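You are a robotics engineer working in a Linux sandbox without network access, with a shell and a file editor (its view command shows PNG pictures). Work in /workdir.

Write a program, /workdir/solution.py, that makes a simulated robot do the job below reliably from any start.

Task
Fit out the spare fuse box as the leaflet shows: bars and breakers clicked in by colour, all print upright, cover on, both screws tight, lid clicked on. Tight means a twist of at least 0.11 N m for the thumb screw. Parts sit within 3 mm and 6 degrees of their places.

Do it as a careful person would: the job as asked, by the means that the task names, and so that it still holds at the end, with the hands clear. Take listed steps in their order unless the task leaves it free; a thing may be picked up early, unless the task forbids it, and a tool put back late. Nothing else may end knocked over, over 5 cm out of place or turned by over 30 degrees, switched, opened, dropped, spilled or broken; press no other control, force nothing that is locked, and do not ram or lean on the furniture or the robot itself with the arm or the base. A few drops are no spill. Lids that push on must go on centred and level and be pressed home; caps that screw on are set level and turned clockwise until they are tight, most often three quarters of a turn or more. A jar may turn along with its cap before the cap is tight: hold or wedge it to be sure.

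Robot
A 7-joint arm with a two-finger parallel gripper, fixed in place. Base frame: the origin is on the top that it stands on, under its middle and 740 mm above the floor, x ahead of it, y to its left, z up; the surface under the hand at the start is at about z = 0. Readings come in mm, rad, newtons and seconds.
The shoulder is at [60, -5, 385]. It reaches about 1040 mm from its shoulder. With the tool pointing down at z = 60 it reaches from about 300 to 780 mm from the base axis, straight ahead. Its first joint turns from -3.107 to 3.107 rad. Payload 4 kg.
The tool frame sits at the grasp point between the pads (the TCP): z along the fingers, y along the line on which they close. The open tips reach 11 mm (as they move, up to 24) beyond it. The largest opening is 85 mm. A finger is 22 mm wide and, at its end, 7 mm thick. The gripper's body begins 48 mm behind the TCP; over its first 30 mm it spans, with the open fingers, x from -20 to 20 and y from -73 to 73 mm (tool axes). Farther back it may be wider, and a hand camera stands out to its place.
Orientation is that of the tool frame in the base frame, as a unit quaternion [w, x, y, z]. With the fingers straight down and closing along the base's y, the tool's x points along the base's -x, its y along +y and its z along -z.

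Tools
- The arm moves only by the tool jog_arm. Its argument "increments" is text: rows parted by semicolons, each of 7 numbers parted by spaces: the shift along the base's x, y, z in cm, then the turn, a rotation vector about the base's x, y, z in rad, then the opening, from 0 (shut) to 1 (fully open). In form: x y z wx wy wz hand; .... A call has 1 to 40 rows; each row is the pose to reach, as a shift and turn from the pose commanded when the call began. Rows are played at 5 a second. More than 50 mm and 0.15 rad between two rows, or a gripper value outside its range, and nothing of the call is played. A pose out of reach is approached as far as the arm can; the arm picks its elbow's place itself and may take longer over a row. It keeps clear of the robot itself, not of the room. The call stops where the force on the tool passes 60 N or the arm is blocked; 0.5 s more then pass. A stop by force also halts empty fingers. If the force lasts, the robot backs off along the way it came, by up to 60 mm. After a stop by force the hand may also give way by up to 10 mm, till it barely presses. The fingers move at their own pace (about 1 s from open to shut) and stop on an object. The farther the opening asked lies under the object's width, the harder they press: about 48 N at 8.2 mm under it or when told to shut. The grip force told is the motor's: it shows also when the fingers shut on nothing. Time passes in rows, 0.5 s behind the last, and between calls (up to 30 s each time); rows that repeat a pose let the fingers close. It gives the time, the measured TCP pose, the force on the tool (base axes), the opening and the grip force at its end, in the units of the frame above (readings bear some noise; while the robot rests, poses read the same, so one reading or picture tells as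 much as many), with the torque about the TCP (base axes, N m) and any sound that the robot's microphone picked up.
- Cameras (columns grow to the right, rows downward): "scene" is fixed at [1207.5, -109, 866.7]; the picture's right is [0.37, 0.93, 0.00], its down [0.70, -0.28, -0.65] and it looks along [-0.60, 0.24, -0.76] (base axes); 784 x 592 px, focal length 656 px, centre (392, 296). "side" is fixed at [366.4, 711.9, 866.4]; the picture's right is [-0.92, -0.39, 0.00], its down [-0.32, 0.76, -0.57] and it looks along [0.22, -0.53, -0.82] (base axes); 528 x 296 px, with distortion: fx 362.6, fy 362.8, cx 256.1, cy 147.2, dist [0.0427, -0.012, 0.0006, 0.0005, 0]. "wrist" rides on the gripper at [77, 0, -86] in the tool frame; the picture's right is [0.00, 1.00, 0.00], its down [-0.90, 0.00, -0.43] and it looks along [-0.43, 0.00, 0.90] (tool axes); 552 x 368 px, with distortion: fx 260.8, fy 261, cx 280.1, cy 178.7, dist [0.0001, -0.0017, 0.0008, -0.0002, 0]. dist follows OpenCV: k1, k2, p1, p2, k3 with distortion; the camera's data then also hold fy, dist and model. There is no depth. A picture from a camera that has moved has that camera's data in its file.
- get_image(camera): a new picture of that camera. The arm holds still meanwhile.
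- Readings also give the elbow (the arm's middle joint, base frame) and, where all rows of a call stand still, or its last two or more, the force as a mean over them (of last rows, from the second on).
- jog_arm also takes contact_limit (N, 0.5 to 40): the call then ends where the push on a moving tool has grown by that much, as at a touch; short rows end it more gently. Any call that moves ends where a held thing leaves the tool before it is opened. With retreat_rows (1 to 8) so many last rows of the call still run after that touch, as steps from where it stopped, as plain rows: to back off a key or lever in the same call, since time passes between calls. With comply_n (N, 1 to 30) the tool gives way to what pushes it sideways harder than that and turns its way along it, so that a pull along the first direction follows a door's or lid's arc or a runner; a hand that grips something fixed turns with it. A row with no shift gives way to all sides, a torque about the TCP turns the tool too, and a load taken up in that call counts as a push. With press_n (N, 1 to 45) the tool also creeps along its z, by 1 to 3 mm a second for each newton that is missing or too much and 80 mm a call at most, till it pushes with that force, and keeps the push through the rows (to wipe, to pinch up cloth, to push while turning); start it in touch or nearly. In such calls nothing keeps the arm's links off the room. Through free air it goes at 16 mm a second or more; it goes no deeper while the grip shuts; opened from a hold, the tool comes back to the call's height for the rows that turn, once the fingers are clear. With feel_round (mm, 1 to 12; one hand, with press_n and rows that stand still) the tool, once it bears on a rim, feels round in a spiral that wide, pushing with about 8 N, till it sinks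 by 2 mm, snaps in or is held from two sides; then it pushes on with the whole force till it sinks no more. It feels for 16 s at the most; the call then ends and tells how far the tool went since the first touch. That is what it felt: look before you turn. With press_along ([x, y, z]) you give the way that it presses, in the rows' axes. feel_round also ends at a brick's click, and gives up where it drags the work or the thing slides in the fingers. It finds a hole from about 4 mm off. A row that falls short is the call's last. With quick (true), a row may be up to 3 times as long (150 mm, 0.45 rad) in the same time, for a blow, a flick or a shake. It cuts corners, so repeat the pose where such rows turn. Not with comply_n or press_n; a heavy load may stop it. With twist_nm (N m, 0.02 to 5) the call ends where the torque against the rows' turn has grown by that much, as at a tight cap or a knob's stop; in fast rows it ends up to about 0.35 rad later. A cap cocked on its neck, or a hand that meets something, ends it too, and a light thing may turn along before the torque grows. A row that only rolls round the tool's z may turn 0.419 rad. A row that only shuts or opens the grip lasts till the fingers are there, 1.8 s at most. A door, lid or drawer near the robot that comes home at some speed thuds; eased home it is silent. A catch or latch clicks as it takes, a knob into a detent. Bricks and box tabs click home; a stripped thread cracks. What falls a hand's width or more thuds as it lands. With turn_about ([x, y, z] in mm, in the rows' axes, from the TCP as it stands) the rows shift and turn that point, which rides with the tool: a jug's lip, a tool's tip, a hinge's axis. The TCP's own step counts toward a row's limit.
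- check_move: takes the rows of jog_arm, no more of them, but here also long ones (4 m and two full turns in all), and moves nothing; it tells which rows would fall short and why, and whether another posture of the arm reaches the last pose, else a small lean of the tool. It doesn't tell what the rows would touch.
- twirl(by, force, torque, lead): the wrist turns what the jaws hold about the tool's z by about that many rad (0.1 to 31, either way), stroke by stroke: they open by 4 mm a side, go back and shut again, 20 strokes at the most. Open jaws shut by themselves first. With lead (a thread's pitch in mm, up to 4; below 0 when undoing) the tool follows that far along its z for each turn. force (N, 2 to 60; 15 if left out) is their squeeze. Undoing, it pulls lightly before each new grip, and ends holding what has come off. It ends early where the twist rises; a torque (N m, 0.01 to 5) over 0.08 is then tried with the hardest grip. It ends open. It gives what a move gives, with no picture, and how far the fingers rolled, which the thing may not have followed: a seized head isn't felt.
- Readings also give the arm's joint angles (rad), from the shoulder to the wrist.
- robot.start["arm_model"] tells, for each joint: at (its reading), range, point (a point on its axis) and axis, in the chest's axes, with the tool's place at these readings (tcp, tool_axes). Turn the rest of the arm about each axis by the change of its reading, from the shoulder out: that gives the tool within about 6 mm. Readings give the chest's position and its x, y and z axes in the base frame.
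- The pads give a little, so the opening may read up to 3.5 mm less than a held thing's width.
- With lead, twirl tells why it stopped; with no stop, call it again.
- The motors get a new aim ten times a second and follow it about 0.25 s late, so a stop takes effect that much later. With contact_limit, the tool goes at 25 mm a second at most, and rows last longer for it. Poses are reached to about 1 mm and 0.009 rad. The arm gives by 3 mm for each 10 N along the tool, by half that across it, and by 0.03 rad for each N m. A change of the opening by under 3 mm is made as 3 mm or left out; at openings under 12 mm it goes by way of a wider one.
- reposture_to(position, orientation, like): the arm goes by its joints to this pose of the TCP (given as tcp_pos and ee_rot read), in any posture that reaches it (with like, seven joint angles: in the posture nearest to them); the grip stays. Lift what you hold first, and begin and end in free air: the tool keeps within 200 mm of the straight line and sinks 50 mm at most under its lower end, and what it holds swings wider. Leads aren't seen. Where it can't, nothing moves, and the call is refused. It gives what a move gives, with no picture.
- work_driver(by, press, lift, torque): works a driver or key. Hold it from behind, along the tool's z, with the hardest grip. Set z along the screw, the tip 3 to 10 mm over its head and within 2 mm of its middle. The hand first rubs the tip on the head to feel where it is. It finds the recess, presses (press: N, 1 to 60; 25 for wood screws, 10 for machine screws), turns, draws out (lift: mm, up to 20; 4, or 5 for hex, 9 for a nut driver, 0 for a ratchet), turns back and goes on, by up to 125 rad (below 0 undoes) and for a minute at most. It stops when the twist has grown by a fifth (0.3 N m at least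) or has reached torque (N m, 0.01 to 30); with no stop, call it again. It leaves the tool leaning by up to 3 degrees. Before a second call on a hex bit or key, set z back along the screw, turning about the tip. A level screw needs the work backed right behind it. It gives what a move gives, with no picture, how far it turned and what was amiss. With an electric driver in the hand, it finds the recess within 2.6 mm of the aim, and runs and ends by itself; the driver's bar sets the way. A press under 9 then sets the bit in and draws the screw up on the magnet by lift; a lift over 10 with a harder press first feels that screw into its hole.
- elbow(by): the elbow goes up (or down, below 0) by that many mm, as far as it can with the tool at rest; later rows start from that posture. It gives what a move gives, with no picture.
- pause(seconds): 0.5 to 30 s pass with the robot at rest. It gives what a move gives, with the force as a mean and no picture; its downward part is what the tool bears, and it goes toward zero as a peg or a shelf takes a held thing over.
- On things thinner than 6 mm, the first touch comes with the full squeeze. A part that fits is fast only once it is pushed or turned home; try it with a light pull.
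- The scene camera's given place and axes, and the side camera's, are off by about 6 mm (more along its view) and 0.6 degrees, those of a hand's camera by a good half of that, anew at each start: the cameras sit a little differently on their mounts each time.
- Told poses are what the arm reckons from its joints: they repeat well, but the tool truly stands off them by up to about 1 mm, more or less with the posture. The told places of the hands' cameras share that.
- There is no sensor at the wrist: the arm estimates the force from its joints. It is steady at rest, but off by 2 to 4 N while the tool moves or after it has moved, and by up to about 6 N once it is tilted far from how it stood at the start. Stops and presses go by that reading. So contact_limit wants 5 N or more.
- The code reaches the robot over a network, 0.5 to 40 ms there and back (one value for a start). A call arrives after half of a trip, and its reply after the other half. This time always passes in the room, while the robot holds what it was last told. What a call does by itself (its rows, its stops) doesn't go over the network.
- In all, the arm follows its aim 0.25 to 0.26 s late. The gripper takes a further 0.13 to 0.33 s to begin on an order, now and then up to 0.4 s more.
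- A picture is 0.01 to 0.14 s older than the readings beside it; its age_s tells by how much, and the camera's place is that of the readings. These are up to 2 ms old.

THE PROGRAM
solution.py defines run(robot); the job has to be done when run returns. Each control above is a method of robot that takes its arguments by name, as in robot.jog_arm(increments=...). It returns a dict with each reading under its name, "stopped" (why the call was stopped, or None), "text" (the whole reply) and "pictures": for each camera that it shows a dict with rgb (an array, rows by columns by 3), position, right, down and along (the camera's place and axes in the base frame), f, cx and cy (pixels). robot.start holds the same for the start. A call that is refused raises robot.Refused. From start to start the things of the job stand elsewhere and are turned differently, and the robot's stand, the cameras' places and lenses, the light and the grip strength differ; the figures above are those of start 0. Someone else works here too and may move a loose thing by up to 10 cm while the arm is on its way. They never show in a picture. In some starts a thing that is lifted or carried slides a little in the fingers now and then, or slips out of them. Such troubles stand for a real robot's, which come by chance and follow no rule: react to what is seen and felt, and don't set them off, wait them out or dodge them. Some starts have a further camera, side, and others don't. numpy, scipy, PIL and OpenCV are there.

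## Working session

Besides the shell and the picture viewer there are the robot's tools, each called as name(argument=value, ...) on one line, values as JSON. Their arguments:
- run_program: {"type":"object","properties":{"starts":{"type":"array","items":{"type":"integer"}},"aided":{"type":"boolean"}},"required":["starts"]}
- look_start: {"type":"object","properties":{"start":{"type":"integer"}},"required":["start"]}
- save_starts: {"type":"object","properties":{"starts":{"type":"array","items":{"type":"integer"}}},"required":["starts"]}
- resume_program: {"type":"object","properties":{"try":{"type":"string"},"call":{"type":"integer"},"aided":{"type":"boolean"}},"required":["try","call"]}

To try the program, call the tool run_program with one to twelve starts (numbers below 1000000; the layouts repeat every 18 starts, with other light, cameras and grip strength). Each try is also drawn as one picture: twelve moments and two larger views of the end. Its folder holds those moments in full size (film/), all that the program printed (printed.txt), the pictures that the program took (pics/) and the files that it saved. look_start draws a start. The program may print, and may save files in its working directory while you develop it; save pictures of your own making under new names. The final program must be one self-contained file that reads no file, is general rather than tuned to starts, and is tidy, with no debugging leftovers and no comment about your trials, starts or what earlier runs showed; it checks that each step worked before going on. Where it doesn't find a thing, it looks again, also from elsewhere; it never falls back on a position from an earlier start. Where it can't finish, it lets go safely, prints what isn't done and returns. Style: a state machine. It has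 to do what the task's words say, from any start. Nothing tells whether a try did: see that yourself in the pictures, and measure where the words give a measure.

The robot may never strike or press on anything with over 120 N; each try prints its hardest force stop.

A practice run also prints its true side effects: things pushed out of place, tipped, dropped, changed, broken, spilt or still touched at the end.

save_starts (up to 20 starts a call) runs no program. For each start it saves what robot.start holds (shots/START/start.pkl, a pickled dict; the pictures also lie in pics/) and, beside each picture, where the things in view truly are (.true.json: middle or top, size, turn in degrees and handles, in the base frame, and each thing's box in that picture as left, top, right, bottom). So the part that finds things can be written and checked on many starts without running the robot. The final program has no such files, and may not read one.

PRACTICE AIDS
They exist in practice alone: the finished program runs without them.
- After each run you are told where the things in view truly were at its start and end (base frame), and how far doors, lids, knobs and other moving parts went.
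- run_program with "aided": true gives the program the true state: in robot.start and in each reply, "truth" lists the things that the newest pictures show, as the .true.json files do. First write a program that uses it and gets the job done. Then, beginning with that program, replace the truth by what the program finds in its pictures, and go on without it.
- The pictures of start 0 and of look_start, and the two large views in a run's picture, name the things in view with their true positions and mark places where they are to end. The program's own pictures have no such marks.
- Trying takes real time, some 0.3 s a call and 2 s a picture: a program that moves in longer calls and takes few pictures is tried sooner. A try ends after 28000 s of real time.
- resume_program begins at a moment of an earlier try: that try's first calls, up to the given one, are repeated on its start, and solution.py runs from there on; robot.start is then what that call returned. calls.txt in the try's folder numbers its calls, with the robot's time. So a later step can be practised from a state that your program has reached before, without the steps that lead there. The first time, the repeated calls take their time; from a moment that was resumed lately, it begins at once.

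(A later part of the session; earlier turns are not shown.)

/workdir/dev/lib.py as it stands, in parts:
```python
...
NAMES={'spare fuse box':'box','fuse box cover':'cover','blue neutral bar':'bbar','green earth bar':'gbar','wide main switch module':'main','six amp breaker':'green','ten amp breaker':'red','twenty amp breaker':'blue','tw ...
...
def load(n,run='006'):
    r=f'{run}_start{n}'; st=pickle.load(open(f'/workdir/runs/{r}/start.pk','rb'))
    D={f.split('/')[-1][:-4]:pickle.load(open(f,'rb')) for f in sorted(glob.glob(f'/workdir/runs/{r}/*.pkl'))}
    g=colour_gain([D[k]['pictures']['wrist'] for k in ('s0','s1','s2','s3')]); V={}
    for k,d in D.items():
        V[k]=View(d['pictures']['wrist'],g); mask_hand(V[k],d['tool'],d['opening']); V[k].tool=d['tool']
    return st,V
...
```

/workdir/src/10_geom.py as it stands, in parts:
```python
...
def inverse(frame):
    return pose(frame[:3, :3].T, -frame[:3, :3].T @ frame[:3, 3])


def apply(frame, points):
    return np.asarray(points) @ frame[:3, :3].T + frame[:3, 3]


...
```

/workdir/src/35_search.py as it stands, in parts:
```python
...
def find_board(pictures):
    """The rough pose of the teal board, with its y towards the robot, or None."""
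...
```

```bash
cd /workdir; cat src/40_hand.py src/50_arm.py src/60_bench.py src/65_plan.py
```

```text
# ----------------------------------------------------------------------------
# The hand's bulk, and clearances between sets of boxes
# ----------------------------------------------------------------------------

FULL_OPEN = 85.0
PAD_HALF = 11.0
PAD_LENGTH = 37.5
Boxes = namedtuple('Boxes', 'centre axes half')


def boxes_of(hulls, frame=np.eye(4)):
    hulls = np.asarray(hulls, float).reshape(-1, 2, 3)
    return Boxes(apply(frame, hulls.mean(1)), np.tile(frame[:3, :3], (len(hulls), 1, 1)),
                 np.abs(hulls[:, 1] - hulls[:, 0]) / 2)


def joined(sets):
    return Boxes(*(np.concatenate(field) for field in zip(*sets)))


def moved(boxes, frame):
    return Boxes(apply(frame, boxes.centre), frame[:3, :3] @ boxes.axes, boxes.half)


def clearance(boxes, frames, obstacles, limit=30.0):
    """For each pose of a set of boxes, the least gap to the obstacles (below 0: overlap), up to a limit."""
    frames = np.asarray(frames).reshape(-1, 4, 4)
    result = np.full(len(frames), limit)
    size = np.linalg.norm(boxes.half, axis=1)
    for first in range(0, len(frames), 200):
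        rot, pos = frames[first:first + 200, :3, :3], frames[first:first + 200, :3, 3]
        centre = (rot @ boxes.centre.T).transpose(0, 2, 1) + pos[:, None]
        offset = ((centre.reshape(-1, 3) @ obstacles.axes.transpose(1, 0, 2).reshape(3, -1)).reshape(*centre.shape[:2], -1, 3)
                  - np.einsum('ki,kij->kj', obstacles.centre, obstacles.axes))
        rough = (np.maximum(np.abs(offset) - obstacles.half, 0) ** 2).sum(-1)
        n, i, k = np.nonzero(rough < ((size + limit) ** 2)[:, None])
        t, a, b = offset[n, i, k], obstacles.half[k], boxes.half[i]
        mix = obstacles.axes[k].transpose(0, 2, 1) @ rot[n] @ boxes.axes[i]
        wide = np.abs(mix)
        apart = np.maximum((np.abs(t) - a - (wide * b[:, None]).sum(2)).max(1),
                           (np.abs((mix * t[..., None]).sum(1)) - b - (wide * a[..., None]).sum(1)).max(1))
        close = apart < limit
        n, t, a, b, mix, wide, apart = (v[close] for v in (n, t, a, b, mix, wide, apart))
        for p, q in itertools.product(range(3), repeat=2):
            length = np.sqrt(np.maximum(1 - mix[:, p, q] ** 2, 0))
            between = (np.abs(t[:, p - 1] * mix[:, p - 2, q] - t[:, p - 2] * mix[:, p - 1, q])
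                       - a[:, p - 2] * wide[:, p - 1, q] - a[:, p - 1] * wide[:, p - 2, q]
                       - b[:, q - 2] * wide[:, p, q - 1] - b[:, q - 1] * wide[:, p, q - 2])
            apart = np.where(length > 0.05, np.maximum(apart, between / np.maximum(length, 0.05)), apart)
        np.minimum.at(result, first + n, apart)
    return result


def tip_reach(opening):
    """How far the fingertips reach beyond the TCP; they swing forward as they close."""
    return np.sqrt(57.5 ** 2 - (opening / 2 - 5.7) ** 2) - 33.3


def pad_boxes(opening):
    tip = tip_reach(opening)
    return boxes_of([[(-PAD_HALF, s * opening / 2, tip - PAD_LENGTH), (PAD_HALF, s * (opening / 2 + 7.5), tip)]
                     for s in (-1, 1)])


def link_boxes(opening):
    """The linkage between the palm and the pads."""
    tip, side = tip_reach(opening), opening / 2
    inner, outer = np.array([side + 7.5, tip - 44.5]), np.array([side + 25.5, tip - 51.0])
    crank = np.array([30.6, -83.5])
    distance = np.linalg.norm(outer - crank)
    angle = (np.arctan2(*(outer - crank)[::-1])
             - np.arccos((distance ** 2 + 31.7 ** 2 - 47.6 ** 2) / (2 * distance * 31.7)))
    knuckle = crank + 31.7 * np.array([np.cos(angle), np.sin(angle)])
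    links = [((13.2, -77.5), inner, 19.5, 6.0), (outer, (side + 7.5, tip - 35.0), 13.5, 6.0),
             (knuckle, outer, 13.5, 6.5), (crank, knuckle, 13.5, 8.0),
             ((side + 11.0, tip - 38.0), (side + 6.0, tip - 13.0), 10.0, 4.0)]
    sets = []
    for s, (a, b, half_width, half_depth) in itertools.product((-1, 1), links):
        a, b = np.array([0, s * a[0], a[1]]), np.array([0, s * b[0], b[1]])
        way = unit(b - a)
        sets.append(Boxes([(a + b) / 2], [np.array([X, np.cross(way, X), way]).T],
                          [[half_width, half_depth, np.linalg.norm(b - a) / 2 + 0.7 * half_depth]]))
    return joined(sets)


PALM = boxes_of([[(-22, -40, -90), (22, 40, -63)]])
BODY = boxes_of([[(-32, -38, -110), (32, 38, -82)],
                 [(-46, -34, -330), (46, 34, -105)], [(-34, -46, -330), (34, 46, -105)],
                 [(62, -14, -116), (100, 14, -80)],
                 [(30, -47, -150), (82, 47, -112)],
                 [(-58, -17, -135), (-40, 17, -90)]])


def body_boxes(opening):
    """All of the hand but its pads."""
    return joined([link_boxes(opening), PALM, BODY])


@lru_cache(maxsize=None)
def hand_boxes(opening):
    return joined([pad_boxes(opening), body_boxes(opening)])


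def corners_of(boxes):
    return boxes.centre[:, None] + (grid([-1, 1], [-1, 1], [-1, 1]) * boxes.half[:, None]) @ boxes.axes.transpose(0, 2, 1)


def mask_hand(view, tool, opening):
    """Marks the pixels of a wrist view that the fingers cover."""
    boxes = moved(joined([pad_boxes(opening), link_boxes(opening), PALM]), tool)
    covered = np.zeros(view.clear.shape, np.uint8)
    for pixels in view.project(corners_of(boxes)):
        cv2.fillConvexPoly(covered, cv2.convexHull(np.round(pixels).astype(np.int32)), 1)
    view.clear *= 1 - cv2.dilate(covered, np.ones((5, 5), np.uint8))


# ----------------------------------------------------------------------------
# The arm
# ----------------------------------------------------------------------------

DOWN = np.diag([-1.0, 1.0, -1.0])


def tool_rotation(heading, lean=0.0):
    """Fingers down, the camera looking towards heading; a lean swings the fingertips that way."""
    return rotation(Z * heading) @ rotation(-Y * lean) @ DOWN


class Kinematics:
    def __init__(self, start):
        model, chest = start['arm_model'], np.array(start['chest position'])
        self.at, self.limits = np.array(model['at']), np.array(model['range'])
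        self.points, self.axes = np.array(model['point']) + chest, unit(np.array(model['axis']))
        self.tool = pose(np.array(model['tool_axes']).T, np.array(model['tcp']) + chest)
        _, points, _ = self.forward(np.zeros(7))
        self.shoulder = np.r_[points[0, :2], points[1, 2]]
        self.upper, self.lower = points[3, 2] - points[1, 2], points[5, 2] - points[3, 2]
        self.hand = np.dot(self.tool[:3, 3] - self.points[5], self.tool[:3, 2])

    def forward(self, joints):
        """The tool's pose, and a point on each joint's axis with that axis."""
        rot, pos, points, axes = np.eye(3), np.zeros(3), [], []
        for point, axis, angle in zip(self.points, self.axes, joints - self.at):
            points.append(rot @ point + pos)
            axes.append(rot @ axis)
            rot = rot @ rotation(axis * angle)
            pos = points[-1] - rot @ point
        return pose(rot, pos) @ self.tool, np.array(points), np.array(axes)

    def postures(self, frames):
        """Rough joint angles with the elbow straight up, and how far each pose is within reach (mm)."""
        frames = np.asarray(frames).reshape(-1, 4, 4)
        way = frames[:, :3, 2]
        wrist = frames[:, :3, 3] - self.hand * way - self.shoulder
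        distance = np.linalg.norm(wrist, axis=1)
        azimuth = np.arctan2(wrist[:, 1], wrist[:, 0])
        bend = np.arccos(np.clip((distance ** 2 - self.upper ** 2 - self.lower ** 2) / (2 * self.upper * self.lower), -1, 1))
        pitch = np.arccos(wrist[:, 2] / distance) - np.arctan2(self.lower * np.sin(bend), self.upper + self.lower * np.cos(bend))
        forearm = Rotation.from_euler('ZY', np.c_[azimuth, pitch + bend]).as_matrix()
        local = forearm.transpose(0, 2, 1) @ frames[:, :3, :3]
        side = np.where(local[:, 0, 2] < -0.5 * np.abs(local[:, 1, 2]), -1, 1)
        joints = np.c_[azimuth, pitch, 0 * pitch, bend, -np.arctan2(side * local[:, 1, 2], side * local[:, 0, 2]),
                       side * np.arccos(np.clip(local[:, 2, 2], -1, 1)), np.arctan2(side * local[:, 2, 1], side * local[:, 2, 0])]
        return joints, self.upper + self.lower - distance

    def ease(self, frames):
        """Above 0 where the arm takes a pose without straining a joint; 1 for a comfortable one."""
        joints, spare = self.postures(frames)
        return np.min([(spare - 4) / 40, (2.48 - joints[:, 3]) / 0.3, (1.98 - np.abs(joints[:, 5])) / 0.2,
                       (2.85 - np.abs(joints[:, 6])) / 0.4, 0.5 + np.abs(joints[:, 5]) + 0.3 * joints[:, 5],
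                       np.ones(len(joints))], 0)

    def strain(self, joints, frames):
        """How near its limits the least joint motion along a path leads the arm; infinite if past them."""
        worst = 0.0
        for target in frames:
            for _ in range(3):
                tool, points, axes = self.forward(joints)
                error = np.r_[(target[:3, 3] - tool[:3, 3]) / 300, rotation_vector(target[:3, :3] @ tool[:3, :3].T)]
                jacobian = np.r_[np.cross(axes, tool[:3, 3] - points).T / 300, axes.T]
                joints = joints + jacobian.T @ np.linalg.solve(jacobian @ jacobian.T + 1e-3 * np.eye(6), error)
            spare = np.minimum(joints - self.limits[:, 0], self.limits[:, 1] - joints).min()
            if spare < 0.04 or np.linalg.norm(error) > 0.03:
                return np.inf
            worst = max(worst, 1 - spare / 0.2)
        return worst + max(0, abs(joints[2]) - 0.4) + max(0, abs(joints[4]) - 1.8)


def line(start, end, step=45.0, angle_step=0.13, extra_roll=0.0):
    """Poses after start up to end: the tool's z swings the short way while it rolls about that z."""
    tilt = rotation_vector(swing(start[:3, 2], end[:3, 2]))
    roll = yaw_of((rotation(tilt) @ start[:3, :3]).T @ end[:3, :3]) + extra_roll
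    count = max(1, int(np.ceil(max(gap(start, end)[0] / step, np.hypot(np.linalg.norm(tilt), roll) / angle_step))))
    return [pose(rotation(tilt * t) @ start[:3, :3] @ rotation(Z * roll * t), start[:3, 3] + t * (end[:3, 3] - start[:3, 3]))
            for t in np.arange(1, count + 1) / count]


class Arm:
    """Sends poses as rows and keeps the newest readings."""

    def __init__(self, robot):
        self.robot = robot
        self.reading = robot.start
        self.kinematics = Kinematics(robot.start)
        self.asked = min(FULL_OPEN, robot.start['gripper_width'])
        self.sounds = ''

    @property
    def tool(self):
        w, x, y, z = self.reading['ee_rot']
        return pose(Rotation.from_quat([x, y, z, w]).as_matrix(), self.reading['tcp_pos'])

    @property
    def joints(self):
        return np.array(self.reading['joint angles'])

    @property
    def opening(self):
        return min(FULL_OPEN, self.reading['gripper_width'])

    def call(self, name, **arguments):
        self.reading = getattr(self.robot, name)(**arguments)
        return self.reading

    def rows(self, frames, start):
        values = [np.r_[(frame[:3, 3] - start[:3, 3]) / 10, rotation_vector(frame[:3, :3] @ start[:3, :3].T),
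                        np.clip(self.asked / FULL_OPEN, 0, 1)] for frame in frames]
        return '; '.join(' '.join(f'{v:.4f}' for v in row) for row in values)

    def play(self, frames, **options):
        """Runs through poses in as few calls as may be. False if a call was stopped."""
        frames, start = list(frames), self.tool
        while frames:
            count = 1
            while count < min(40, len(frames)) and gap(start, frames[count])[1] < 2.9:
                count += 1
            if self.call('jog_arm', increments=self.rows(frames[:count], start), **options)['stopped']:
                return False
            start, frames = frames[count - 1], frames[count:]
            if frames and (gap(start, self.tool)[0] > 10 or gap(start, self.tool)[1] > 0.1):
                return False
        return True

    def move(self, target, step=45.0, rest=1, **options):
        return self.play(line(self.tool, target, step) + [target] * rest, **options)

    def set_fingers(self, opening):
        self.asked = opening
        self.play([self.tool])


# ----------------------------------------------------------------------------
# What stands on the bench
# ----------------------------------------------------------------------------

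COLOUR_NAMES = {GREEN: 'green', RED: 'red', BLUE: 'blue', YELLOW: 'yellow', PURPLE: 'purple'}
TABLE_SLAB = [(-1500, -1500, -200), (1500, 1500, 0)]
ROBOT_STAND = [[(-200, -110, 0), (120, 260, 115)], [(0, -65, 0), (120, 55, 480)], [(-100, 120, 0), (0, 220, 1000)]]
GROUND_GIVE = 1.0       # the fingers may come this much nearer to table and board than to anything else


class Thing:
    """place: its pose in the box when it is fitted. pose: where it is, or None while that isn't known."""

    def __init__(self, name, kind, place=None):
        self.name, self.kind, self.shape, self.place = name, kind, kind.shape, place
        self.pose = None
        self.fitted = False

    @property
    def middle(self):
        return apply(self.pose, self.shape.middle)


class Bench:
    def __init__(self):
        self.board = None
        self.leaflet = None
        self.box = Thing('fuse box', BOX)
        self.holder = Thing('screw holder', HOLDER)
        self.bars = [Thing(COLOUR_NAMES[colour] + ' bar', BARS[colour], shift(x, 55, 21))
                     for colour, x in ((BLUE, -40), (GREEN, 40))]
        self.modules = [Thing('main switch', MAIN, shift(-45, 0, 8.5))]
        self.modules += [Thing(COLOUR_NAMES[colour] + ' breaker', BREAKERS[colour], shift(18 * k - 18, 0, 8.5))
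                         for k, colour in enumerate(STRIP)]
        self.cover = Thing('cover', COVER, shift(0, 0, 22))
        self.screws = [Thing(side + ' screw', SCREW, shift(x, 0, 48)) for side, x in (('left', -105), ('right', 105))]
        self.lid = Thing('lid', LID, shift(0, 0, 66))
        self.parts = self.bars + self.modules + [self.cover] + self.screws + [self.lid]
        self.things = [self.box, self.holder] + self.parts

    def set_box(self, frame):
        self.box.pose = frame
        for part in self.parts:
            if part.fitted:
                part.pose = frame @ part.place

    def others(self, *without):
        """Shape and pose of all that is known, but for some things."""
        fixed = [(BOARD, self.board), (LEAFLET, self.leaflet)]
        loose = [(thing.shape, thing.pose) for thing in self.things if thing not in without]
        return [(shape, frame) for shape, frame in fixed + loose if frame is not None]

    def obstacles(self, *without):
        sunk = shift(z=-GROUND_GIVE)
        sets = [boxes_of(TABLE_SLAB, sunk), boxes_of(ROBOT_STAND)]
        for shape, frame in self.others(*without):
            if shape is LEAFLET:
                sets.append(boxes_of([(-214, -4, -150), (214, 304, 6)], frame))
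            else:
                sets.append(boxes_of(shape.hulls, sunk @ frame if shape is BOARD else frame))
        return joined(sets)

    def places(self, around=None, reach=0):
        """Points on a fine grid: over the board and the table beside it, or about a point."""
        if around is None:
            return apply(self.board, grid(span(-530, 530, 4), span(-240, 320, 4), [0]))[:, :2]
        offsets = grid(*[span(-reach, reach, 4)] * 2)
        return around[:2] + offsets[np.linalg.norm(offsets, axis=1) <= reach]


# ----------------------------------------------------------------------------
# Planning grips, regrasps, viewpoints and routes
# ----------------------------------------------------------------------------

LEAST_GAP = 1.8
STANDOFF = 90.0
SCREW_DROP = 5.0        # a screw is let go this far before it is down in the holder
# One row per grip: the tool's pose in the thing, the width held, a merit, and a number shared by like grips.
Grips = namedtuple('Grips', 'tool width merit group')
# A grip, where the thing is to go with it, and whether that is its place.
Plan = namedtuple('Plan', 'tool width goal final')


def only(grips, which):
    return Grips(*(field[which] for field in grips))


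def opening_for(width):
    return min(FULL_OPEN, width + 10)


@lru_cache(maxsize=None)
def grips_of(kind):
    """All the ways in which the pads can take a thing without the hand meeting it elsewhere."""
    rows = []
    for rank, (axis, (low, high), first, second) in enumerate(kind.faces):
        across, one, two = np.roll(np.eye(3), -axis, 0)
        face = grid([(low + high) / 2], spread(*first, 1), spread(*second, 1)) @ [across, one, two]
        width = float(high - low)
        whole = min(np.ptp(first), 20) * min(np.ptp(second), 20)
        tools, merits, groups = [], [], []
        for group, (tilt, side) in enumerate(grid(np.arange(0, 360, 7.5) * DEG, [-1, 1])):
            way = np.cos(tilt) * one + np.sin(tilt) * two
            rot = np.array([np.cross(side * across, way), side * across, way]).T
            aside, _, deep = ((face - face.mean(0)) @ rot).T
            wide = max(np.ptp(first), np.ptp(second)) > 45
            if wide:
                offsets = grid(np.arange(-60, 61, 6.0), np.arange(-60, 61, 3.0))
            else:
                offsets = grid([-9, -6, -4, -2, 0, 2, 4, 6, 9], deep.max() + np.arange(-14.5, 7, 1.5))
            touch = (np.abs(aside - offsets[:, :1]) < PAD_HALF) & (np.abs(deep - offsets[:, 1:] + 12) < 12)
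            share = touch.sum(1) / whole
            off_middle = np.linalg.norm(touch @ (face - face.mean(0)), axis=1) / (touch.sum(1) + 1)
            merit = np.sqrt(share) - 0.005 * off_middle - (0 if wide else 0.01) * np.abs(offsets[:, 0]) - 0.15 * (rank > 0)
            keep = share > 0.2
            tools.append(poses(rot, face.mean(0) + (offsets[keep] - [0, tip_reach(width)]) @ rot.T[::2]))
            merits.append(merit[keep])
            groups.append(np.full(keep.sum(), 100 * rank + group))
        tools, merits, groups = map(np.concatenate, (tools, merits, groups))
        keep = clearance(hand_boxes(width + 2), tools, boxes_of(kind.shape.hulls), 2.0) > 0.8
        for number, spin in enumerate(kind.spins[:12] if kind.turns == 0 else kind.spins[:1]):
            rows.append((spin @ tools[keep], np.full(keep.sum(), width), merits[keep], groups[keep] + 1000 * number))
    return Grips(*map(np.concatenate, zip(*rows)))


@lru_cache(maxsize=None)
def clears(kind, rest):
    """Which of the grips keep the hand above the level top on which the thing is set down."""
    grips = grips_of(kind)
    tools = shift(z=SCREW_DROP * (kind is SCREW and rest == 0)) @ kind.rests[rest] @ grips.tool
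    result = tools[:, 2, 2] < -0.3
    for width in np.unique(grips.width):
        which = np.flatnonzero(result & (grips.width == width))
        corners = corners_of(hand_boxes(width)).reshape(-1, 3)
        result[which] = (tools[which, 2, :3] @ corners.T + tools[which, 2, 3:]).min(1) > LEAST_GAP
    return result


def way_out(tools):
    """The direction in which the open hand leaves a grip: between straight back and straight up."""
    across = tools[..., :3, 1]
    return unit(unit(Z - across * across[..., 2:]) - tools[..., :3, 2])


def backed(tools, distance):
    return poses(tools[..., :3, :3], tools[..., :3, 3] + distance * way_out(tools))


def raised(frame, height):
    return shift(z=max(0, height - frame[2, 3])) @ frame


def upright(tool):
    return pose(swing(tool[:3, 2], -Z) @ tool[:3, :3], tool[:3, 3])


def best_of_groups(grips, count):
    order = np.lexsort((-grips.merit, grips.group))
    rank = np.arange(len(order)) - np.searchsorted(grips.group[order], grips.group[order])
    return only(grips, order[rank < count])


def best_few(grips, count):
    grips = best_of_groups(grips, 1)
    return only(grips, np.argsort(-grips.merit)[:count])


class Planner:
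    def __init__(self, bench, kinematics):
        self.bench, self.kinematics = bench, kinematics

    def merits(self, tools, widths, obstacles):
        """How well the hand can come to grips at these poses and leave them; minus infinity where it can't."""
        ease, down = np.zeros(len(tools)), tools[:, 2, 2] < -0.3
        if down.any():
            ease[down] = np.minimum(*(self.kinematics.ease(backed(tools[down], distance)) for distance in (0, STANDOFF)))
        room = np.where(ease > 0, 6.0, -1)
        for width in np.unique(widths):
            opening = opening_for(width)
            for gape, distance in ((width, 0), (opening, 0), (opening, 12), (opening, 30), (opening, 55), (opening, STANDOFF)):
                left = np.flatnonzero((widths == width) & (room > LEAST_GAP))
                room[left] = np.minimum(room[left], clearance(hand_boxes(gape), backed(tools[left], distance), obstacles, 6.0))
        lean = np.arccos(np.clip(-tools[:, 2, 2], -1, 1))
        return np.where(room > LEAST_GAP, 0.3 * np.sqrt(np.abs(room) / 6) + 0.3 * ease - 0.25 * lean ** 2, -np.inf)

    def table(self, thing, grips, frames):
        """The merit of the hand's pose for each pose of the thing and each grip."""
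        tools = (np.reshape(frames, (-1, 1, 4, 4)) @ grips.tool).reshape(-1, 4, 4)
        merits = self.merits(tools, np.tile(grips.width, len(frames)), self.bench.obstacles(thing))
        return merits.reshape(len(frames), len(grips.width))

    def usable(self, thing, grips, frames):
        """Those of the grips that work in one of these poses of the thing, with that merit added."""
        merits = self.table(thing, grips, frames).max(0)
        return only(grips._replace(merit=grips.merit + merits), np.isfinite(merits))

    def pair(self, thing, grips, goals, bonus, final):
        """The best plan that puts the thing with one of the grips at one of the goals, or None."""
        merits = self.table(thing, grips, goals) + grips.merit + np.reshape(bonus, (-1, 1))
        if not np.isfinite(merits).any():
            return None
        goal, grip = np.unravel_index(merits.argmax(), merits.shape)
        return Plan(grips.tool[grip], grips.width[grip], goals[goal], final)

    def spots(self, thing, rest):
        """Poses in which the thing can be set down on the board with room about it, and a bonus for each."""
        bench = self.bench
        if thing.kind is SCREW and rest == 0:
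            holes = [] if bench.holder.pose is None else [bench.holder.pose @ shift(x, 0, 2 + SCREW_DROP) for x in (-22, 22)]
            holes = [hole for hole in holes if not any(other is not thing and other.pose is not None
                     and np.linalg.norm(other.pose[:3, 3] - hole[:3, 3]) < 15 for other in bench.screws)]
            return (np.reshape(holes, (-1, 1, 4, 4)) @ SCREW.spins).reshape(-1, 4, 4), 0.0
        lying = shift(*-apply(thing.kind.rests[rest], thing.shape.middle)[:2], 10) @ thing.kind.rests[rest]
        x, y, yaw = grid(span(-400, 400, 25), span(-125, 125, 25), np.arange(0, 360, 22.5) * DEG).T
        goals = poses(rotations(np.outer(yaw, Z)), np.c_[x, y, 0 * x]) @ lying
        corners = np.abs(goals[:, :2, :3] @ thing.shape.corners.T + goals[:, :2, 3:]).max(2)
        inside = (BOARD.bounds[1, :2] - corners).min(1)
        goals, inside = bench.board @ goals[inside > 4], inside[inside > 4]
        loose = joined([boxes_of(shape.hulls, frame) for shape, frame in bench.others(thing) if shape is not BOARD])
        room = clearance(boxes_of(thing.shape.bounds), goals, loose, 45.0)
        bonus = (0.3 * room / 45 + 0.2 * np.minimum(inside, 45) / 45
                 - np.abs(np.linalg.norm(goals[:, :2, 3], axis=1) - 550) / 1000
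                 - np.linalg.norm(goals[:, :2, 3] - thing.middle[:2], axis=1) / 3000)
        goals, bonus = goals[room > 8], bonus[room > 8]
        chosen = distinct(thing.shape, goals, bonus, 160, thing.shape.radius * 0.35 + 25) if len(goals) else []
        return goals[chosen], bonus[chosen]

    def set_down(self, thing, rest, onward):
        """A plan that sets the thing down in one of its rests, where one of the onward grips can take it."""
        grips = self.usable(thing, only(grips_of(thing.kind), clears(thing.kind, rest)), [thing.pose])
        if not len(grips.merit) or not len(onward.merit):
            return None
        goals, bonus = self.spots(thing, rest)
        if not len(goals):
            return None
        onward = best_few(onward, 12)
        bonus = bonus + (self.table(thing, onward, goals) + onward.merit).max(1)
        return self.pair(thing, best_few(grips, 30), goals, bonus, False)

    def plan(self, thing):
        """The next move of a thing: to its place, else to stand upright, else to lie where it can be stood up."""
        kind, grips = thing.kind, grips_of(thing.kind)
        goals = self.bench.box.pose @ thing.place @ kind.spins
        final = only(grips, (grips.tool[:, 2, 2] < 1e-6 - np.cos(kind.slant)) & (grips.group % 1000 < 100))
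        final = only(final, np.isfinite(self.table(thing, final, goals[::1 if kind.turns else 6]).max(0)))
        plan = self.pair(thing, best_of_groups(self.usable(thing, final, [thing.pose]), 40 if kind.turns else 3), goals, 0, True)
        plan = plan or self.set_down(thing, 0, final)
        for rest in range(1, len(kind.rests)):
            plan = plan or self.set_down(thing, rest, only(grips, clears(kind, rest) & clears(kind, 0)))
        return plan

    def viewpoint(self, point, distance, tool, camera, load, unlike=()):
        """A pose near the tool's that has a point in clear view, from another side than some eyes; or None."""
        heading, lean = grid(np.arange(0, 360, 15) * DEG, np.array([-25, -12, 0, 15, 30, 45]) * DEG).T
        rot = np.array([tool_rotation(*angles) for angles in zip(heading, lean)])
        eyes = point - distance * rot @ unit(camera[:3, 2] - 0.08 * camera[:3, 1])
        tools = poses(rot, eyes - rot @ camera[:3, 3])
        ease = self.kinematics.ease(tools)
        cost = np.array([gap(tool, other)[1] for other in tools]) * 0.3 + 0.6 * np.abs(lean + 0.1) - ease
        for eye in unlike:
            cost += 3 * np.maximum(0.5 - np.arccos(np.clip(unit(eyes - point) @ unit(eye - point), -1, 1)), 0)
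        usable = (ease > 0.1) & (clearance(load, tools, self.bench.obstacles(), 25.0) >= 25)
        others = [(shape, frame) for shape, frame in self.bench.others()
                  if np.linalg.norm(apply(frame, shape.middle) - point) > 20]
        for index in np.flatnonzero(usable):
            cost[index] += 2 * hidden(eyes[index], point[None] + 5 * Z, others)[0]
        return tools[np.where(usable, cost, np.inf).argmin()] if usable.any() else None

    def route(self, start, joints, target, load, obstacles, onward=()):
        """Poses that lead up, across and down to the target and let the arm go on from there; or None."""
        best = (np.inf, None)
        hub = self.hub()
        for vias in ([], [upright(start), upright(target)], [upright(start), hub, upright(target)]):
            for extra_roll in (0, 2 * np.pi, -2 * np.pi):
                for height in range(20, 400, 20):
                    stops = [raised(frame, height) for frame in [start] + vias + [target]]
                    legs = list(zip(stops, stops[1:], [0] * (len(stops) // 2 - 1) + [extra_roll, 0, 0]))
                    cruise = stops[:1] + [frame for a, b, roll in legs for frame in line(a, b, 15, 0.1, roll)]
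                    if clearance(load, cruise, obstacles, 16.0).min() >= 16 and (self.bench.leaflet is not None or height > 300):
                        break
                else:
                    continue
                path = [frame for a, b, roll in [(start, stops[0], 0)] + legs + [(stops[-1], target, 0)]
                        if max(gap(a, b)[0], 100 * gap(a, b)[1], abs(roll)) > 0.5 for frame in line(a, b, extra_roll=roll) + [b]]
                strain = self.kinematics.strain(joints, path + list(onward))
                if strain + 0.02 * len(path) < best[0]:
                    best = (strain + 0.02 * len(path), path or [target])
                if strain < 0.3:
                    return best[1]
        return best[1]

    def hub(self):
        """An easy pose over the board."""
        place = self.bench.board[:2, 3] * 560 / np.linalg.norm(self.bench.board[:2, 3])
        return pose(tool_rotation(np.arctan2(-place[1], -place[0])), np.r_[place, 150])
```

```bash
cd /workdir; cat dev/build.sh dev/lib.py dev/p1.py dev/s1.py dev/s2.py dev/e3.py
```

```text
#!/bin/sh
cd /workdir; cat src/*.py "$@" > solution.py; python3 -m py_compile solution.py
import glob,pickle,sys,time,json
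for _f in sorted(glob.glob('/workdir/src/*.py')): exec(compile(open(_f).read(),_f,'exec'))
np.set_printoptions(precision=2,suppress=True,linewidth=170)
def draw(view,items,k=3,crop=None,others=(),rot=True,pad=25):
    im=np.clip(255*(np.clip(view.picture['rgb']/255.,0,1))**0.8,0,255).astype(np.uint8)[:,:,::-1]
    im=cv2.resize(im,None,fx=k,fy=k,interpolation=cv2.INTER_CUBIC); allp=[]
    for shape,T in items:
        o=Outline(shape,T,view,[x for x in others if x[1] is not T],3); m,w=o.misses(T,0.9); allp.append(o.pixels)
        for p,ww in zip(o.pixels,w/o.worth):
            cv2.circle(im,tuple(int(v) for v in np.round(((p+.5)*k-.5)*4)),4,(0,255,0) if ww>.4 else (0,0,255),-1,cv2.LINE_AA,2)
    if crop=='auto':
        p=np.concatenate(allp)
        crop=None if len(p)==0 else [int(max(0,p[:,0].min()-pad)),int(max(0,p[:,1].min()-pad)),int(p[:,0].max()+pad),int(p[:,1].max()+pad)]
    if crop: im=im[int(crop[1]*k):int(crop[3]*k),int(crop[0]*k):int(crop[2]*k)]
    return np.ascontiguousarray(im[::-1,::-1]) if rot else im
def mont(ims,out,cols=3,maxw=1900):
    h=max(i.shape[0] for i in ims); w=max(i.shape[1] for i in ims)
    ims=[cv2.copyMakeBorder(i,0,h-i.shape[0],0,w-i.shape[1],0) for i in ims]
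    while len(ims)%cols: ims.append(ims[0]*0)
    m=np.vstack([np.hstack(ims[i:i+cols]) for i in range(0,len(ims),cols)])
    if m.shape[1]>maxw: m=cv2.resize(m,None,fx=maxw/m.shape[1],fy=maxw/m.shape[1],interpolation=cv2.INTER_AREA)
    cv2.imwrite(out,m)
def show(T): return f"{np.round(T[:3,3],2)} rpy {np.round(Rotation.from_matrix(T[:3,:3]).as_euler('xyz',degrees=True),2)}"
def dims(shape,Ts,viewsets,reach=3,others=()):
    """how far each distinct face coordinate should move"""
    keys={};rows=[]
    for i,(T,views) in enumerate(zip(Ts,viewsets)):
        for v in views:
            o=Outline(shape,T,v,others,reach); m,w=o.misses(T,1.2); S=o.slopes(T,apply(T,shape.middle)); loc=S[:,:3]@T[:3,:3]
            for p,mm,ww,s,l in zip(o.points,m,w,S,loc):
                r={('T',i,k):s[k] for k in range(6)}
                rod=[q for q in shape.rods if abs(np.hypot(p[0]-q[0],p[1]-q[1])-q[2])<.02 and q[3]-.02<p[2]<q[4]+.02]
                if rod:
                    q=rod[-1]; r[('r',round(q[2],1))]=l[:2]@unit(p[:2]-q[:2]); r[('x',abs(round(q[0],1)))]=l[0]*np.sign(q[0])
                    if min(abs(p[2]-q[3]),abs(p[2]-q[4]))<.02: r[('z',round(p[2],1))]=l[2]
                else:
                    for a in range(3):
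                        if np.abs(np.r_[shape.low[:,a],shape.high[:,a]]-p[a]).min()<1e-6: r[('xyz'[a],abs(round(p[a],1)))]=l[a]*(np.sign(p[a]) if a<2 else 1)
                for k in r: keys.setdefault(k,len(keys))
                rows.append((r,mm,ww))
    A=np.zeros((len(rows),len(keys))); b=np.array([r[1] for r in rows]); w0=np.array([r[2] for r in rows])
    for j,(r,_,_) in enumerate(rows):
        for k,v in r.items(): A[j,keys[k]]=v
    reg=np.array([(1e-3 if k[2]<3 else 1) if k[0]=='T' else 1. for k in keys]); w=w0
    for it in range(5):
        H=(A.T*w)@A+np.diag(reg); x=np.linalg.solve(H,(A.T*w)@b); w=w0/(1+((b-A@x)/.5)**2)
    sd=np.sqrt(np.diag(np.linalg.inv(H)))
    for a in 'xyzr': print(a,' '.join(f"{k[1]:g}>{k[1]+x[j]:.1f}"+('?' if sd[j]>.45 else '') for k,j in sorted((k,j) for k,j in keys.items() if k[0]==a) if sd[j]<.8))
def wire(im,view,boxes,k,col=(0,255,0)):
    S=grid([-1,1],[-1,1],[-1,1])
    for c,a,h in zip(*boxes):
        p=(view.project(c+(S*h)@a.T)+.5)*k-.5
        for i in range(8):
            for j in range(i):
                if (S[i]!=S[j]).sum()==1: cv2.line(im,tuple(int(x) for x in p[i]),tuple(int(x) for x in p[j]),col,1,cv2.LINE_AA)
    return im
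def big(view,k,gam=0.6): return cv2.resize((255*(view.picture['rgb'][:,:,::-1]/255.)**gam).astype(np.uint8),None,fx=k,fy=k,interpolation=cv2.INTER_CUBIC)
def ld(run,n):
    d=pickle.load(open(f'/workdir/runs/{run}/{n}.pkl','rb')); d['p']=list(d['pictures'].values())[0]; return d
NAMES={'spare fuse box':'box','fuse box cover':'cover','blue neutral bar':'bbar','green earth bar':'gbar','wide main switch module':'main','six amp breaker':'green','ten amp breaker':'red','twenty amp breaker':'blue','twenty-five amp breaker':'yellow','thirty-two amp breaker':'purple','thumb screw':'screw','smoked lid':'lid'}
RUNS=[0,1,3,4,7,9,10,14,16,17]
def load(n,run='006'):
    r=f'{run}_start{n}'; st=pickle.load(open(f'/workdir/runs/{r}/start.pk','rb'))
    D={f.split('/')[-1][:-4]:pickle.load(open(f,'rb')) for f in sorted(glob.glob(f'/workdir/runs/{r}/*.pkl'))}
    g=colour_gain([D[k]['pictures']['wrist'] for k in ('s0','s1','s2','s3')]); V={}
    for k,d in D.items():
        V[k]=View(d['pictures']['wrist'],g); mask_hand(V[k],d['tool'],d['opening']); V[k].tool=d['tool']
    return st,V
at=lambda x,y,yaw,z=10:shift(x,y,z)@turn(Z,yaw*DEG)
KD=dict(box=BOX,cover=COVER,green=BREAKERS[GREEN],red=BREAKERS[RED],blue=BREAKERS[BLUE],yellow=BREAKERS[YELLOW],purple=BREAKERS[PURPLE],bbar=BARS[BLUE],gbar=BARS[GREEN],main=MAIN,holder=HOLDER,screw=SCREW,screw2=SCREW,lid=LID)
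SH={k:v.shape for k,v in KD.items()}
def variants(t,shape):
    c=shift(*t['centre'])@turn(Z,t['yaw']*DEG); m=shift(*-shape.middle); a=t['tilt']*DEG
    if t['tilt']<3: return [c@m]
    if 'main' in t['name'] or 'breaker' in t['name']:
        return [c@turn(Z,k*np.pi/2)@turn(Y,s*a)@m for k in range(4) for s in (1,-1)]
    return [c@turn(X,s*a)@m for s in (1,-1)]
def named(truth):
    r={}
    for t in truth:
        if t['name'] in NAMES:
            k=NAMES[t['name']]; r[k+'2' if k in r else k]=t
    return r
def near_views(V,shape,T,n=4):
    p=apply(T,shape.corners); vs=[v for v in V.values() if v.sees(p).mean()>.6]
    return sorted(vs,key=lambda v:np.linalg.norm(v.eye-T[:3,3]))[:n]
exec(open('/workdir/dev/lib.py').read())
def mk(n):
    st=pickle.load(open(f'/workdir/runs/006_start{n}/start.pk','rb')); W=pickle.load(open(f'dev/w{n}.pk','rb')); b=Bench(); b.board,b.leaflet=pickle.load(open(f'dev/b{n}.pk','rb'))
    for t,k in zip(b.things,'box holder bbar gbar main green red blue yellow purple cover screw screw2 lid'.split()): t.pose=W[k]
    return b,Planner(b,Kinematics(st))
if __name__=='__main__':
  for k in (BARS[BLUE],BARS[GREEN],MAIN,*BREAKERS.values(),COVER,SCREW,LID):
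    t0=time.time(); g=grips_of(k); print(len(g.merit),round(time.time()-t0,1),end='; ')
  for n in map(int,sys.argv[1:]):
    b,P=mk(n); s=''
    for p in b.parts:
        s+=f' |{p.name.split()[0]}'
        for i in range(4):
            t0=time.time(); pl=P.plan(p)
            if pl is None: s+=' NONE'; break
            a,c=p.pose@pl.tool,pl.goal@pl.tool
            if not(pl.final and 'breaker' in p.name): s+=f" {np.arccos(-a[2,2])/DEG:.0f}>{np.arccos(-c[2,2])/DEG:.0f}"+(f'({time.time()-t0:.0f}s)' if time.time()-t0>2 else '')+(f'x{pl.tool[0,3]:.0f}' if p.name in('cover','lid') else '')
            p.pose=pl.goal
            if pl.final: break
        p.fitted=True; b.set_box(b.box.pose)
    print('\n',n,s,flush=True,end='')
exec(open('/workdir/dev/lib.py').read())
M=pickle.load(open('dev/mounts.pk','rb')); out={}
for n in map(int,sys.argv[1:]):
    st,V=load(n); W={}; s=''
    for v in V.values(): v.frame=v.told@M[n]
    tr=named(st['truth']); B=np.array(tr['red']['centre'])+[153.5,-129,0]; board,leaf=pickle.load(open(f'dev/b{n}.pk','rb'))
    vs=[V[k] for k in 's0 s1 s2 s3 c0 c1 c2'.split()]; oth=[(BOARD,board),(LEAFLET,leaf)]
    places=apply(board,grid(span(-520,500,4),span(-240,300,4),[0]))[:,:2]
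    for k in KD:
        t0=time.time(); r=search(KD[k],vs,oth,places)
        if r is None: s+=f' {k} NONE'; continue
        W[k]=r.pose; oth.append((SH[k],r.pose)); c=apply(r.pose,SH[k].middle)
        e=min([np.linalg.norm(c-t['centre']) for j,t in tr.items() if j.rstrip('2')==k.rstrip('2')] or [0])
        s+=f" {k} {r.score:.2f}({e:.0f}|{time.time()-t0:.1f}s)"
    print(n,s,flush=True); pickle.dump(W,open(f'dev/w{n}.pk','wb'))
exec(open('/workdir/dev/lib.py').read())
for f in sorted(glob.glob('shots/*/start.pkl')):
    st=pickle.load(open(f,'rb')); tr=json.load(open(glob.glob(f[:-9]+'pics/*scene.true.json')[0])); tr=tr if isinstance(tr,list) else tr.get('things',tr)
    c=[t for t in tr if t['name']=='ten amp breaker']
    t0=time.time(); b=find_board([st['pictures']['scene']]); b2=find_board([p for k,p in st['pictures'].items()])
    B=np.array(c[0]['centre'][:2])+[153.5,-129] if c else 0
    print(f,*[None if x is None else (x[:2,3]-B,round(yaw_of(x)/DEG)) for x in (b,b2)],round(time.time()-t0,1))
M=pickle.load(open('dev/mounts.pk','rb'))
for n in RUNS:
    st,V=load(n)
    for v in V.values(): v.frame=v.told@M[n]
    b=find_board([st['pictures']['scene']]); vs=[V[k] for k in 's0 s1 s2 s3'.split()]
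    r=fit(BOARD,b,vs,(),(20,20,.5,.002,.002,.05),(16,8,4,2)); tr=named(st['truth']); B=np.array(tr['red']['centre'])[:2]+[153.5,-129]
    t0=time.time(); l=find_leaflet([V['leaf']],r.pose); t=[t for t in st['truth'] if 'leaflet' in t['name']]
    c=l.pose@turn(X,-60*DEG)@shift(0,96,0)
    print(n,r.pose[:2,3]-B,round(yaw_of(r.pose)/DEG,1),round(r.score,2),'leaf',round(l.score,2),c[:2,3],round(yaw_of(c)/DEG,1),(t[0]['centre'],t[0]['yaw']) if t else '',round(time.time()-t0,1))
    pickle.dump((r.pose,l.pose),open(f'dev/b{n}.pk','wb'))
import pickle,time
np.set_printoptions(precision=2,suppress=True,linewidth=200)
CAM=pose(np.array([[0,1,0],[-0.903,0,-0.43],[-0.43,0,0.903]]).T,[77,0,-86])
def T0(robot,name): return [t for t in robot.start['truth'] if t['name']==name]
def go(a,T,**k):
    K=a.kinematics; best=None
    for ex in (0,2*np.pi,-2*np.pi):
        L=line(a.tool,T,extra_roll=ex); Q=K.follow(a.joints,L)
        c=np.abs(Q[-1,6])
        if best is None or c<best[0]: best=c,L,Q
    t=time.time(); q0=a.joints; ok=a.play(best[1]+[T],**k)
    if not ok or gap(T,a.tool)[0]>3: print('go',T[:3,3],ok,'err',np.array(gap(T,a.tool))*[1,100],'q0',q0,'pred',best[2][-1],'got',a.joints,'ana',K.postures(T)[0][0],a.reading['clock'],round(time.time()-t,1))
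def snap(a,name,cam='wrist'):
    p=a.robot.get_image(camera=cam)['pictures'][cam]
    pickle.dump(dict(pictures={cam:p},tool=a.tool,opening=a.opening,truth=a.reading.get('truth')),open(name+'.pkl','wb'))
def look(a,name,target,dist,az,el):
    R=tool_rotation(az*DEG,(90-el-25.5)*DEG); d=R@CAM[:3,2]
    go(a,pose(R,np.array(target)-dist*d-R@CAM[:3,3])); snap(a,name)
def run(robot):
    a=Arm(robot); B=np.array(T0(robot,'ten amp breaker')[0]['centre'])+[153.5,-129,-38]
    pickle.dump(robot.start,open('start.pk','wb'))
    u=np.array([-.7071,.7071,0]); v=np.array([-.7071,-.7071,0])
    T=a.tool; T[2,3]=390; go(a,T)
    go(a,pose(tool_rotation(-135*DEG),np.r_[B[:2]-40*v[:2],360]))
    #,by=150); print('elbow',q,a.joints,r['clock']-t,r['text'][-150:] if 0 else '')
    for i,d in enumerate((270,90,-90,-250)): look(a,f's{i}',B+u*d+v*20,370,-135,88)
    look(a,'leaf',B+v*230+[0,0,130],330,-135,40)
    X0=np.array(T0(robot,'spare fuse box')[0]['centre'])*[1,1,0]+[0,0,20]
    look(a,'c0',X0,260,-135,70); look(a,'c1',X0,260,-45,65); look(a,'c2',X0,260,135,75)
    go(a,pose(tool_rotation(-135*DEG),X0+[0,0,230]))
    things=sorted([t for t in robot.start['truth'] if any(k in t['name'] for k in ('bar','main','screw','lid'))],key=lambda t:t['centre'][0]-t['centre'][1])
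    for i,t in enumerate(things):
        look(a,f"n{i}a",t['centre'],240,-135,68); look(a,f"n{i}b",np.array(t['centre'])+u*50,240,-135,72)
```

View /workdir/start0/pics/000_scene.png

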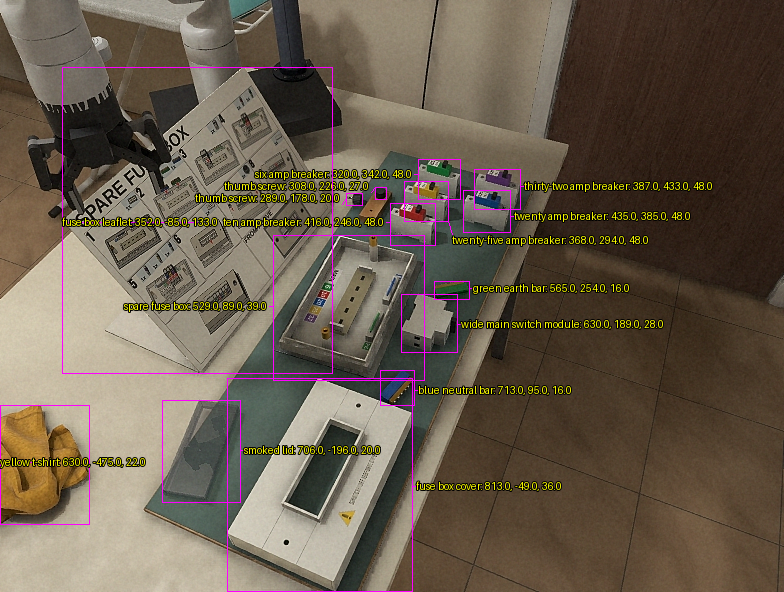

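```bash
cd /workdir; cat > dev/cl.py <<'E'
exec(open('/workdir/dev/lib.py').read())
for n in range(18):
    fs=glob.glob(f'shots/{n}/pics/*.true.json')
    if not fs: continue
    T={}
    for f in fs:
        tr=json.load(open(f)); tr=tr if isinstance(tr,list) else tr.get('things',tr)
        for t in tr: T[t['name']]=t
    st=pickle.load(open(f'shots/{n}/start.pkl','rb')); b=find_board([st['pictures']['scene']])
    print(n,st['tcp_pos'],list(st['pictures']),[(k,np.round(apply(inverse(b),t['centre'])).astype(int).tolist(),[int(x) for x in t['size']]) for k,t in T.items() if k not in NAMES and 'leaflet' not in k])
E
python3 dev/cl.py; python3 -c "
import pickle
st=pickle.load(open('/workdir/runs/006_start0/start.pk','rb')); print(st.keys()); print(st['truth'][0]); print(st['text'][:600])"; ls runs/006_start0 | head -30
```

```text
dict_keys(['stopped', 'text', 'clock', 'tcp_pos', 'ee_rot', 'force', 'torque', 'gripper_width', 'grasp_force', 'joint angles', 'elbow', 'chest position', 'chest axes', 'truth', 'pictures', 'arm_model'])
{'name': 'spare fuse box', 'centre': [529.0, 89.0, 39.0], 'size': [260.0, 170.0, 59.0], 'yaw': -41.0, 'tilt': 0, 'foot_top_z': [10.0, 69.0]}
clock: 0.0
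tcp_pos: [508.0, -192.9, 329.3]
ee_rot: [0.0, 0.0, 1.0, 0.0]
force: [0.0, 0.0, 0.0]
torque: [0.0, 0.0, 0.0]
gripper_width: 85.1
grasp_force: 0.0
joint angles: [-0.003, 0.534, 0.651, 1.487, -0.333, 1.232, -2.442]
elbow: [277.0, -6.8, 745.2]
chest position: [0.1, 0.1, 384.7]
chest axes: [[1.0, 0.0002, 0.0], [-0.0002, 1.0, 0.0], [0.0, 0.0, 1.0]]
c0.pkl
c1.pkl
c2.pkl
calls.txt
film
film.png
leaf.pkl
n0a.pkl
n0b.pkl
n1a.pkl
n1b.pkl
n2a.pkl
n2b.pkl
n3a.pkl
n3b.pkl
n4a.pkl
n4b.pkl
n5a.pkl
n5b.pkl
pics
printed.txt
s0.pkl
s1.pkl
s2.pkl
s3.pkl
solution.py
start.pkTraceback (most recent call last):
  File "/workdir/dev/cl.py", line 10, in <module>
    print(n,st['tcp_pos'],list(st['pictures']),[(k,np.round(apply(inverse(b),t['centre'])).astype(int).tolist(),[int(x) for x in t['size']]) for k,t in T.items() if k not in NAMES and 'leaflet' not in k])
                                                                                                                                 ~^^^^^^^^
KeyError: 'size'
```

```bash
cd /workdir; sed -i "s/\[int(x) for x in t\['size'\]\]/[int(x) for x in t.get('size',[])]/; s/t\['centre'\])).astype/t.get('centre',t.get('top',[0,0,0])))).astype/" dev/cl.py; python3 dev/cl.py
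```

```text
0 [508.0, -192.9, 329.3] ['scene', 'wrist', 'side'] [('yellow t-shirt', [-465, 377, 22], [])]
1 [471.7, -268.9, 358.8] ['scene', 'wrist', 'side'] []
3 [422.4, 99.3, 276.5] ['scene', 'wrist', 'side'] [('fuse box board', [-11, 3, 13], [840, 310, 26])]
4 [308.6, 357.9, 263.0] ['scene', 'wrist', 'side'] []
5 [518.7, -160.5, 289.8] ['scene', 'wrist', 'side'] [('fuse box board', [-10, 10, 13], [840, 310, 26])]
6 [535.1, 92.2, 359.3] ['scene', 'wrist', 'side'] [('fuse box board', [-3, -10, 13], [840, 310, 26])]
7 [554.2, 62.0, 343.7] ['scene', 'wrist', 'side'] [('fuse box board', [-2, 4, 13], [840, 310, 26])]
8 [541.8, -40.4, 349.1] ['scene', 'wrist', 'side'] [('fuse box board', [-2, -11, 13], [840, 310, 26])]
9 [465.9, 250.2, 259.3] ['scene', 'wrist', 'side'] [('fuse box board', [6, 8, 13], [840, 310, 26])]
10 [478.9, -257.0, 359.3] ['scene', 'wrist', 'side'] []
11 [379.1, 229.1, 317.7] ['scene', 'wrist', 'side'] [('fuse box board', [12, -11, 13], [840, 310, 26])]
12 [449.3, 98.3, 357.4] ['scene', 'wrist', 'side'] [('fuse box board', [-2, 4, 13], [840, 310, 26])]
13 [542.4, 38.7, 259.9] ['scene', 'wrist', 'side'] [('fuse box board', [11, 10, 13], [840, 310, 26])]
14 [500.4, 96.1, 293.9] ['scene', 'wrist', 'side'] [('fuse box board', [-9, 11, 13], [840, 310, 26])]
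15 [406.5, 278.7, 258.7] ['scene', 'wrist', 'side'] [('fuse box board', [26, -12, 13], [840, 310, 26])]
16 [562.1, 48.5, 277.7] ['scene', 'wrist', 'side'] [('fuse box board', [-9, 11, 13], [840, 310, 26])]
17 [542.5, -33.3, 358.5] ['scene', 'wrist', 'side'] [('fuse box board', [18, -11, 13], [840, 310, 26])]
```

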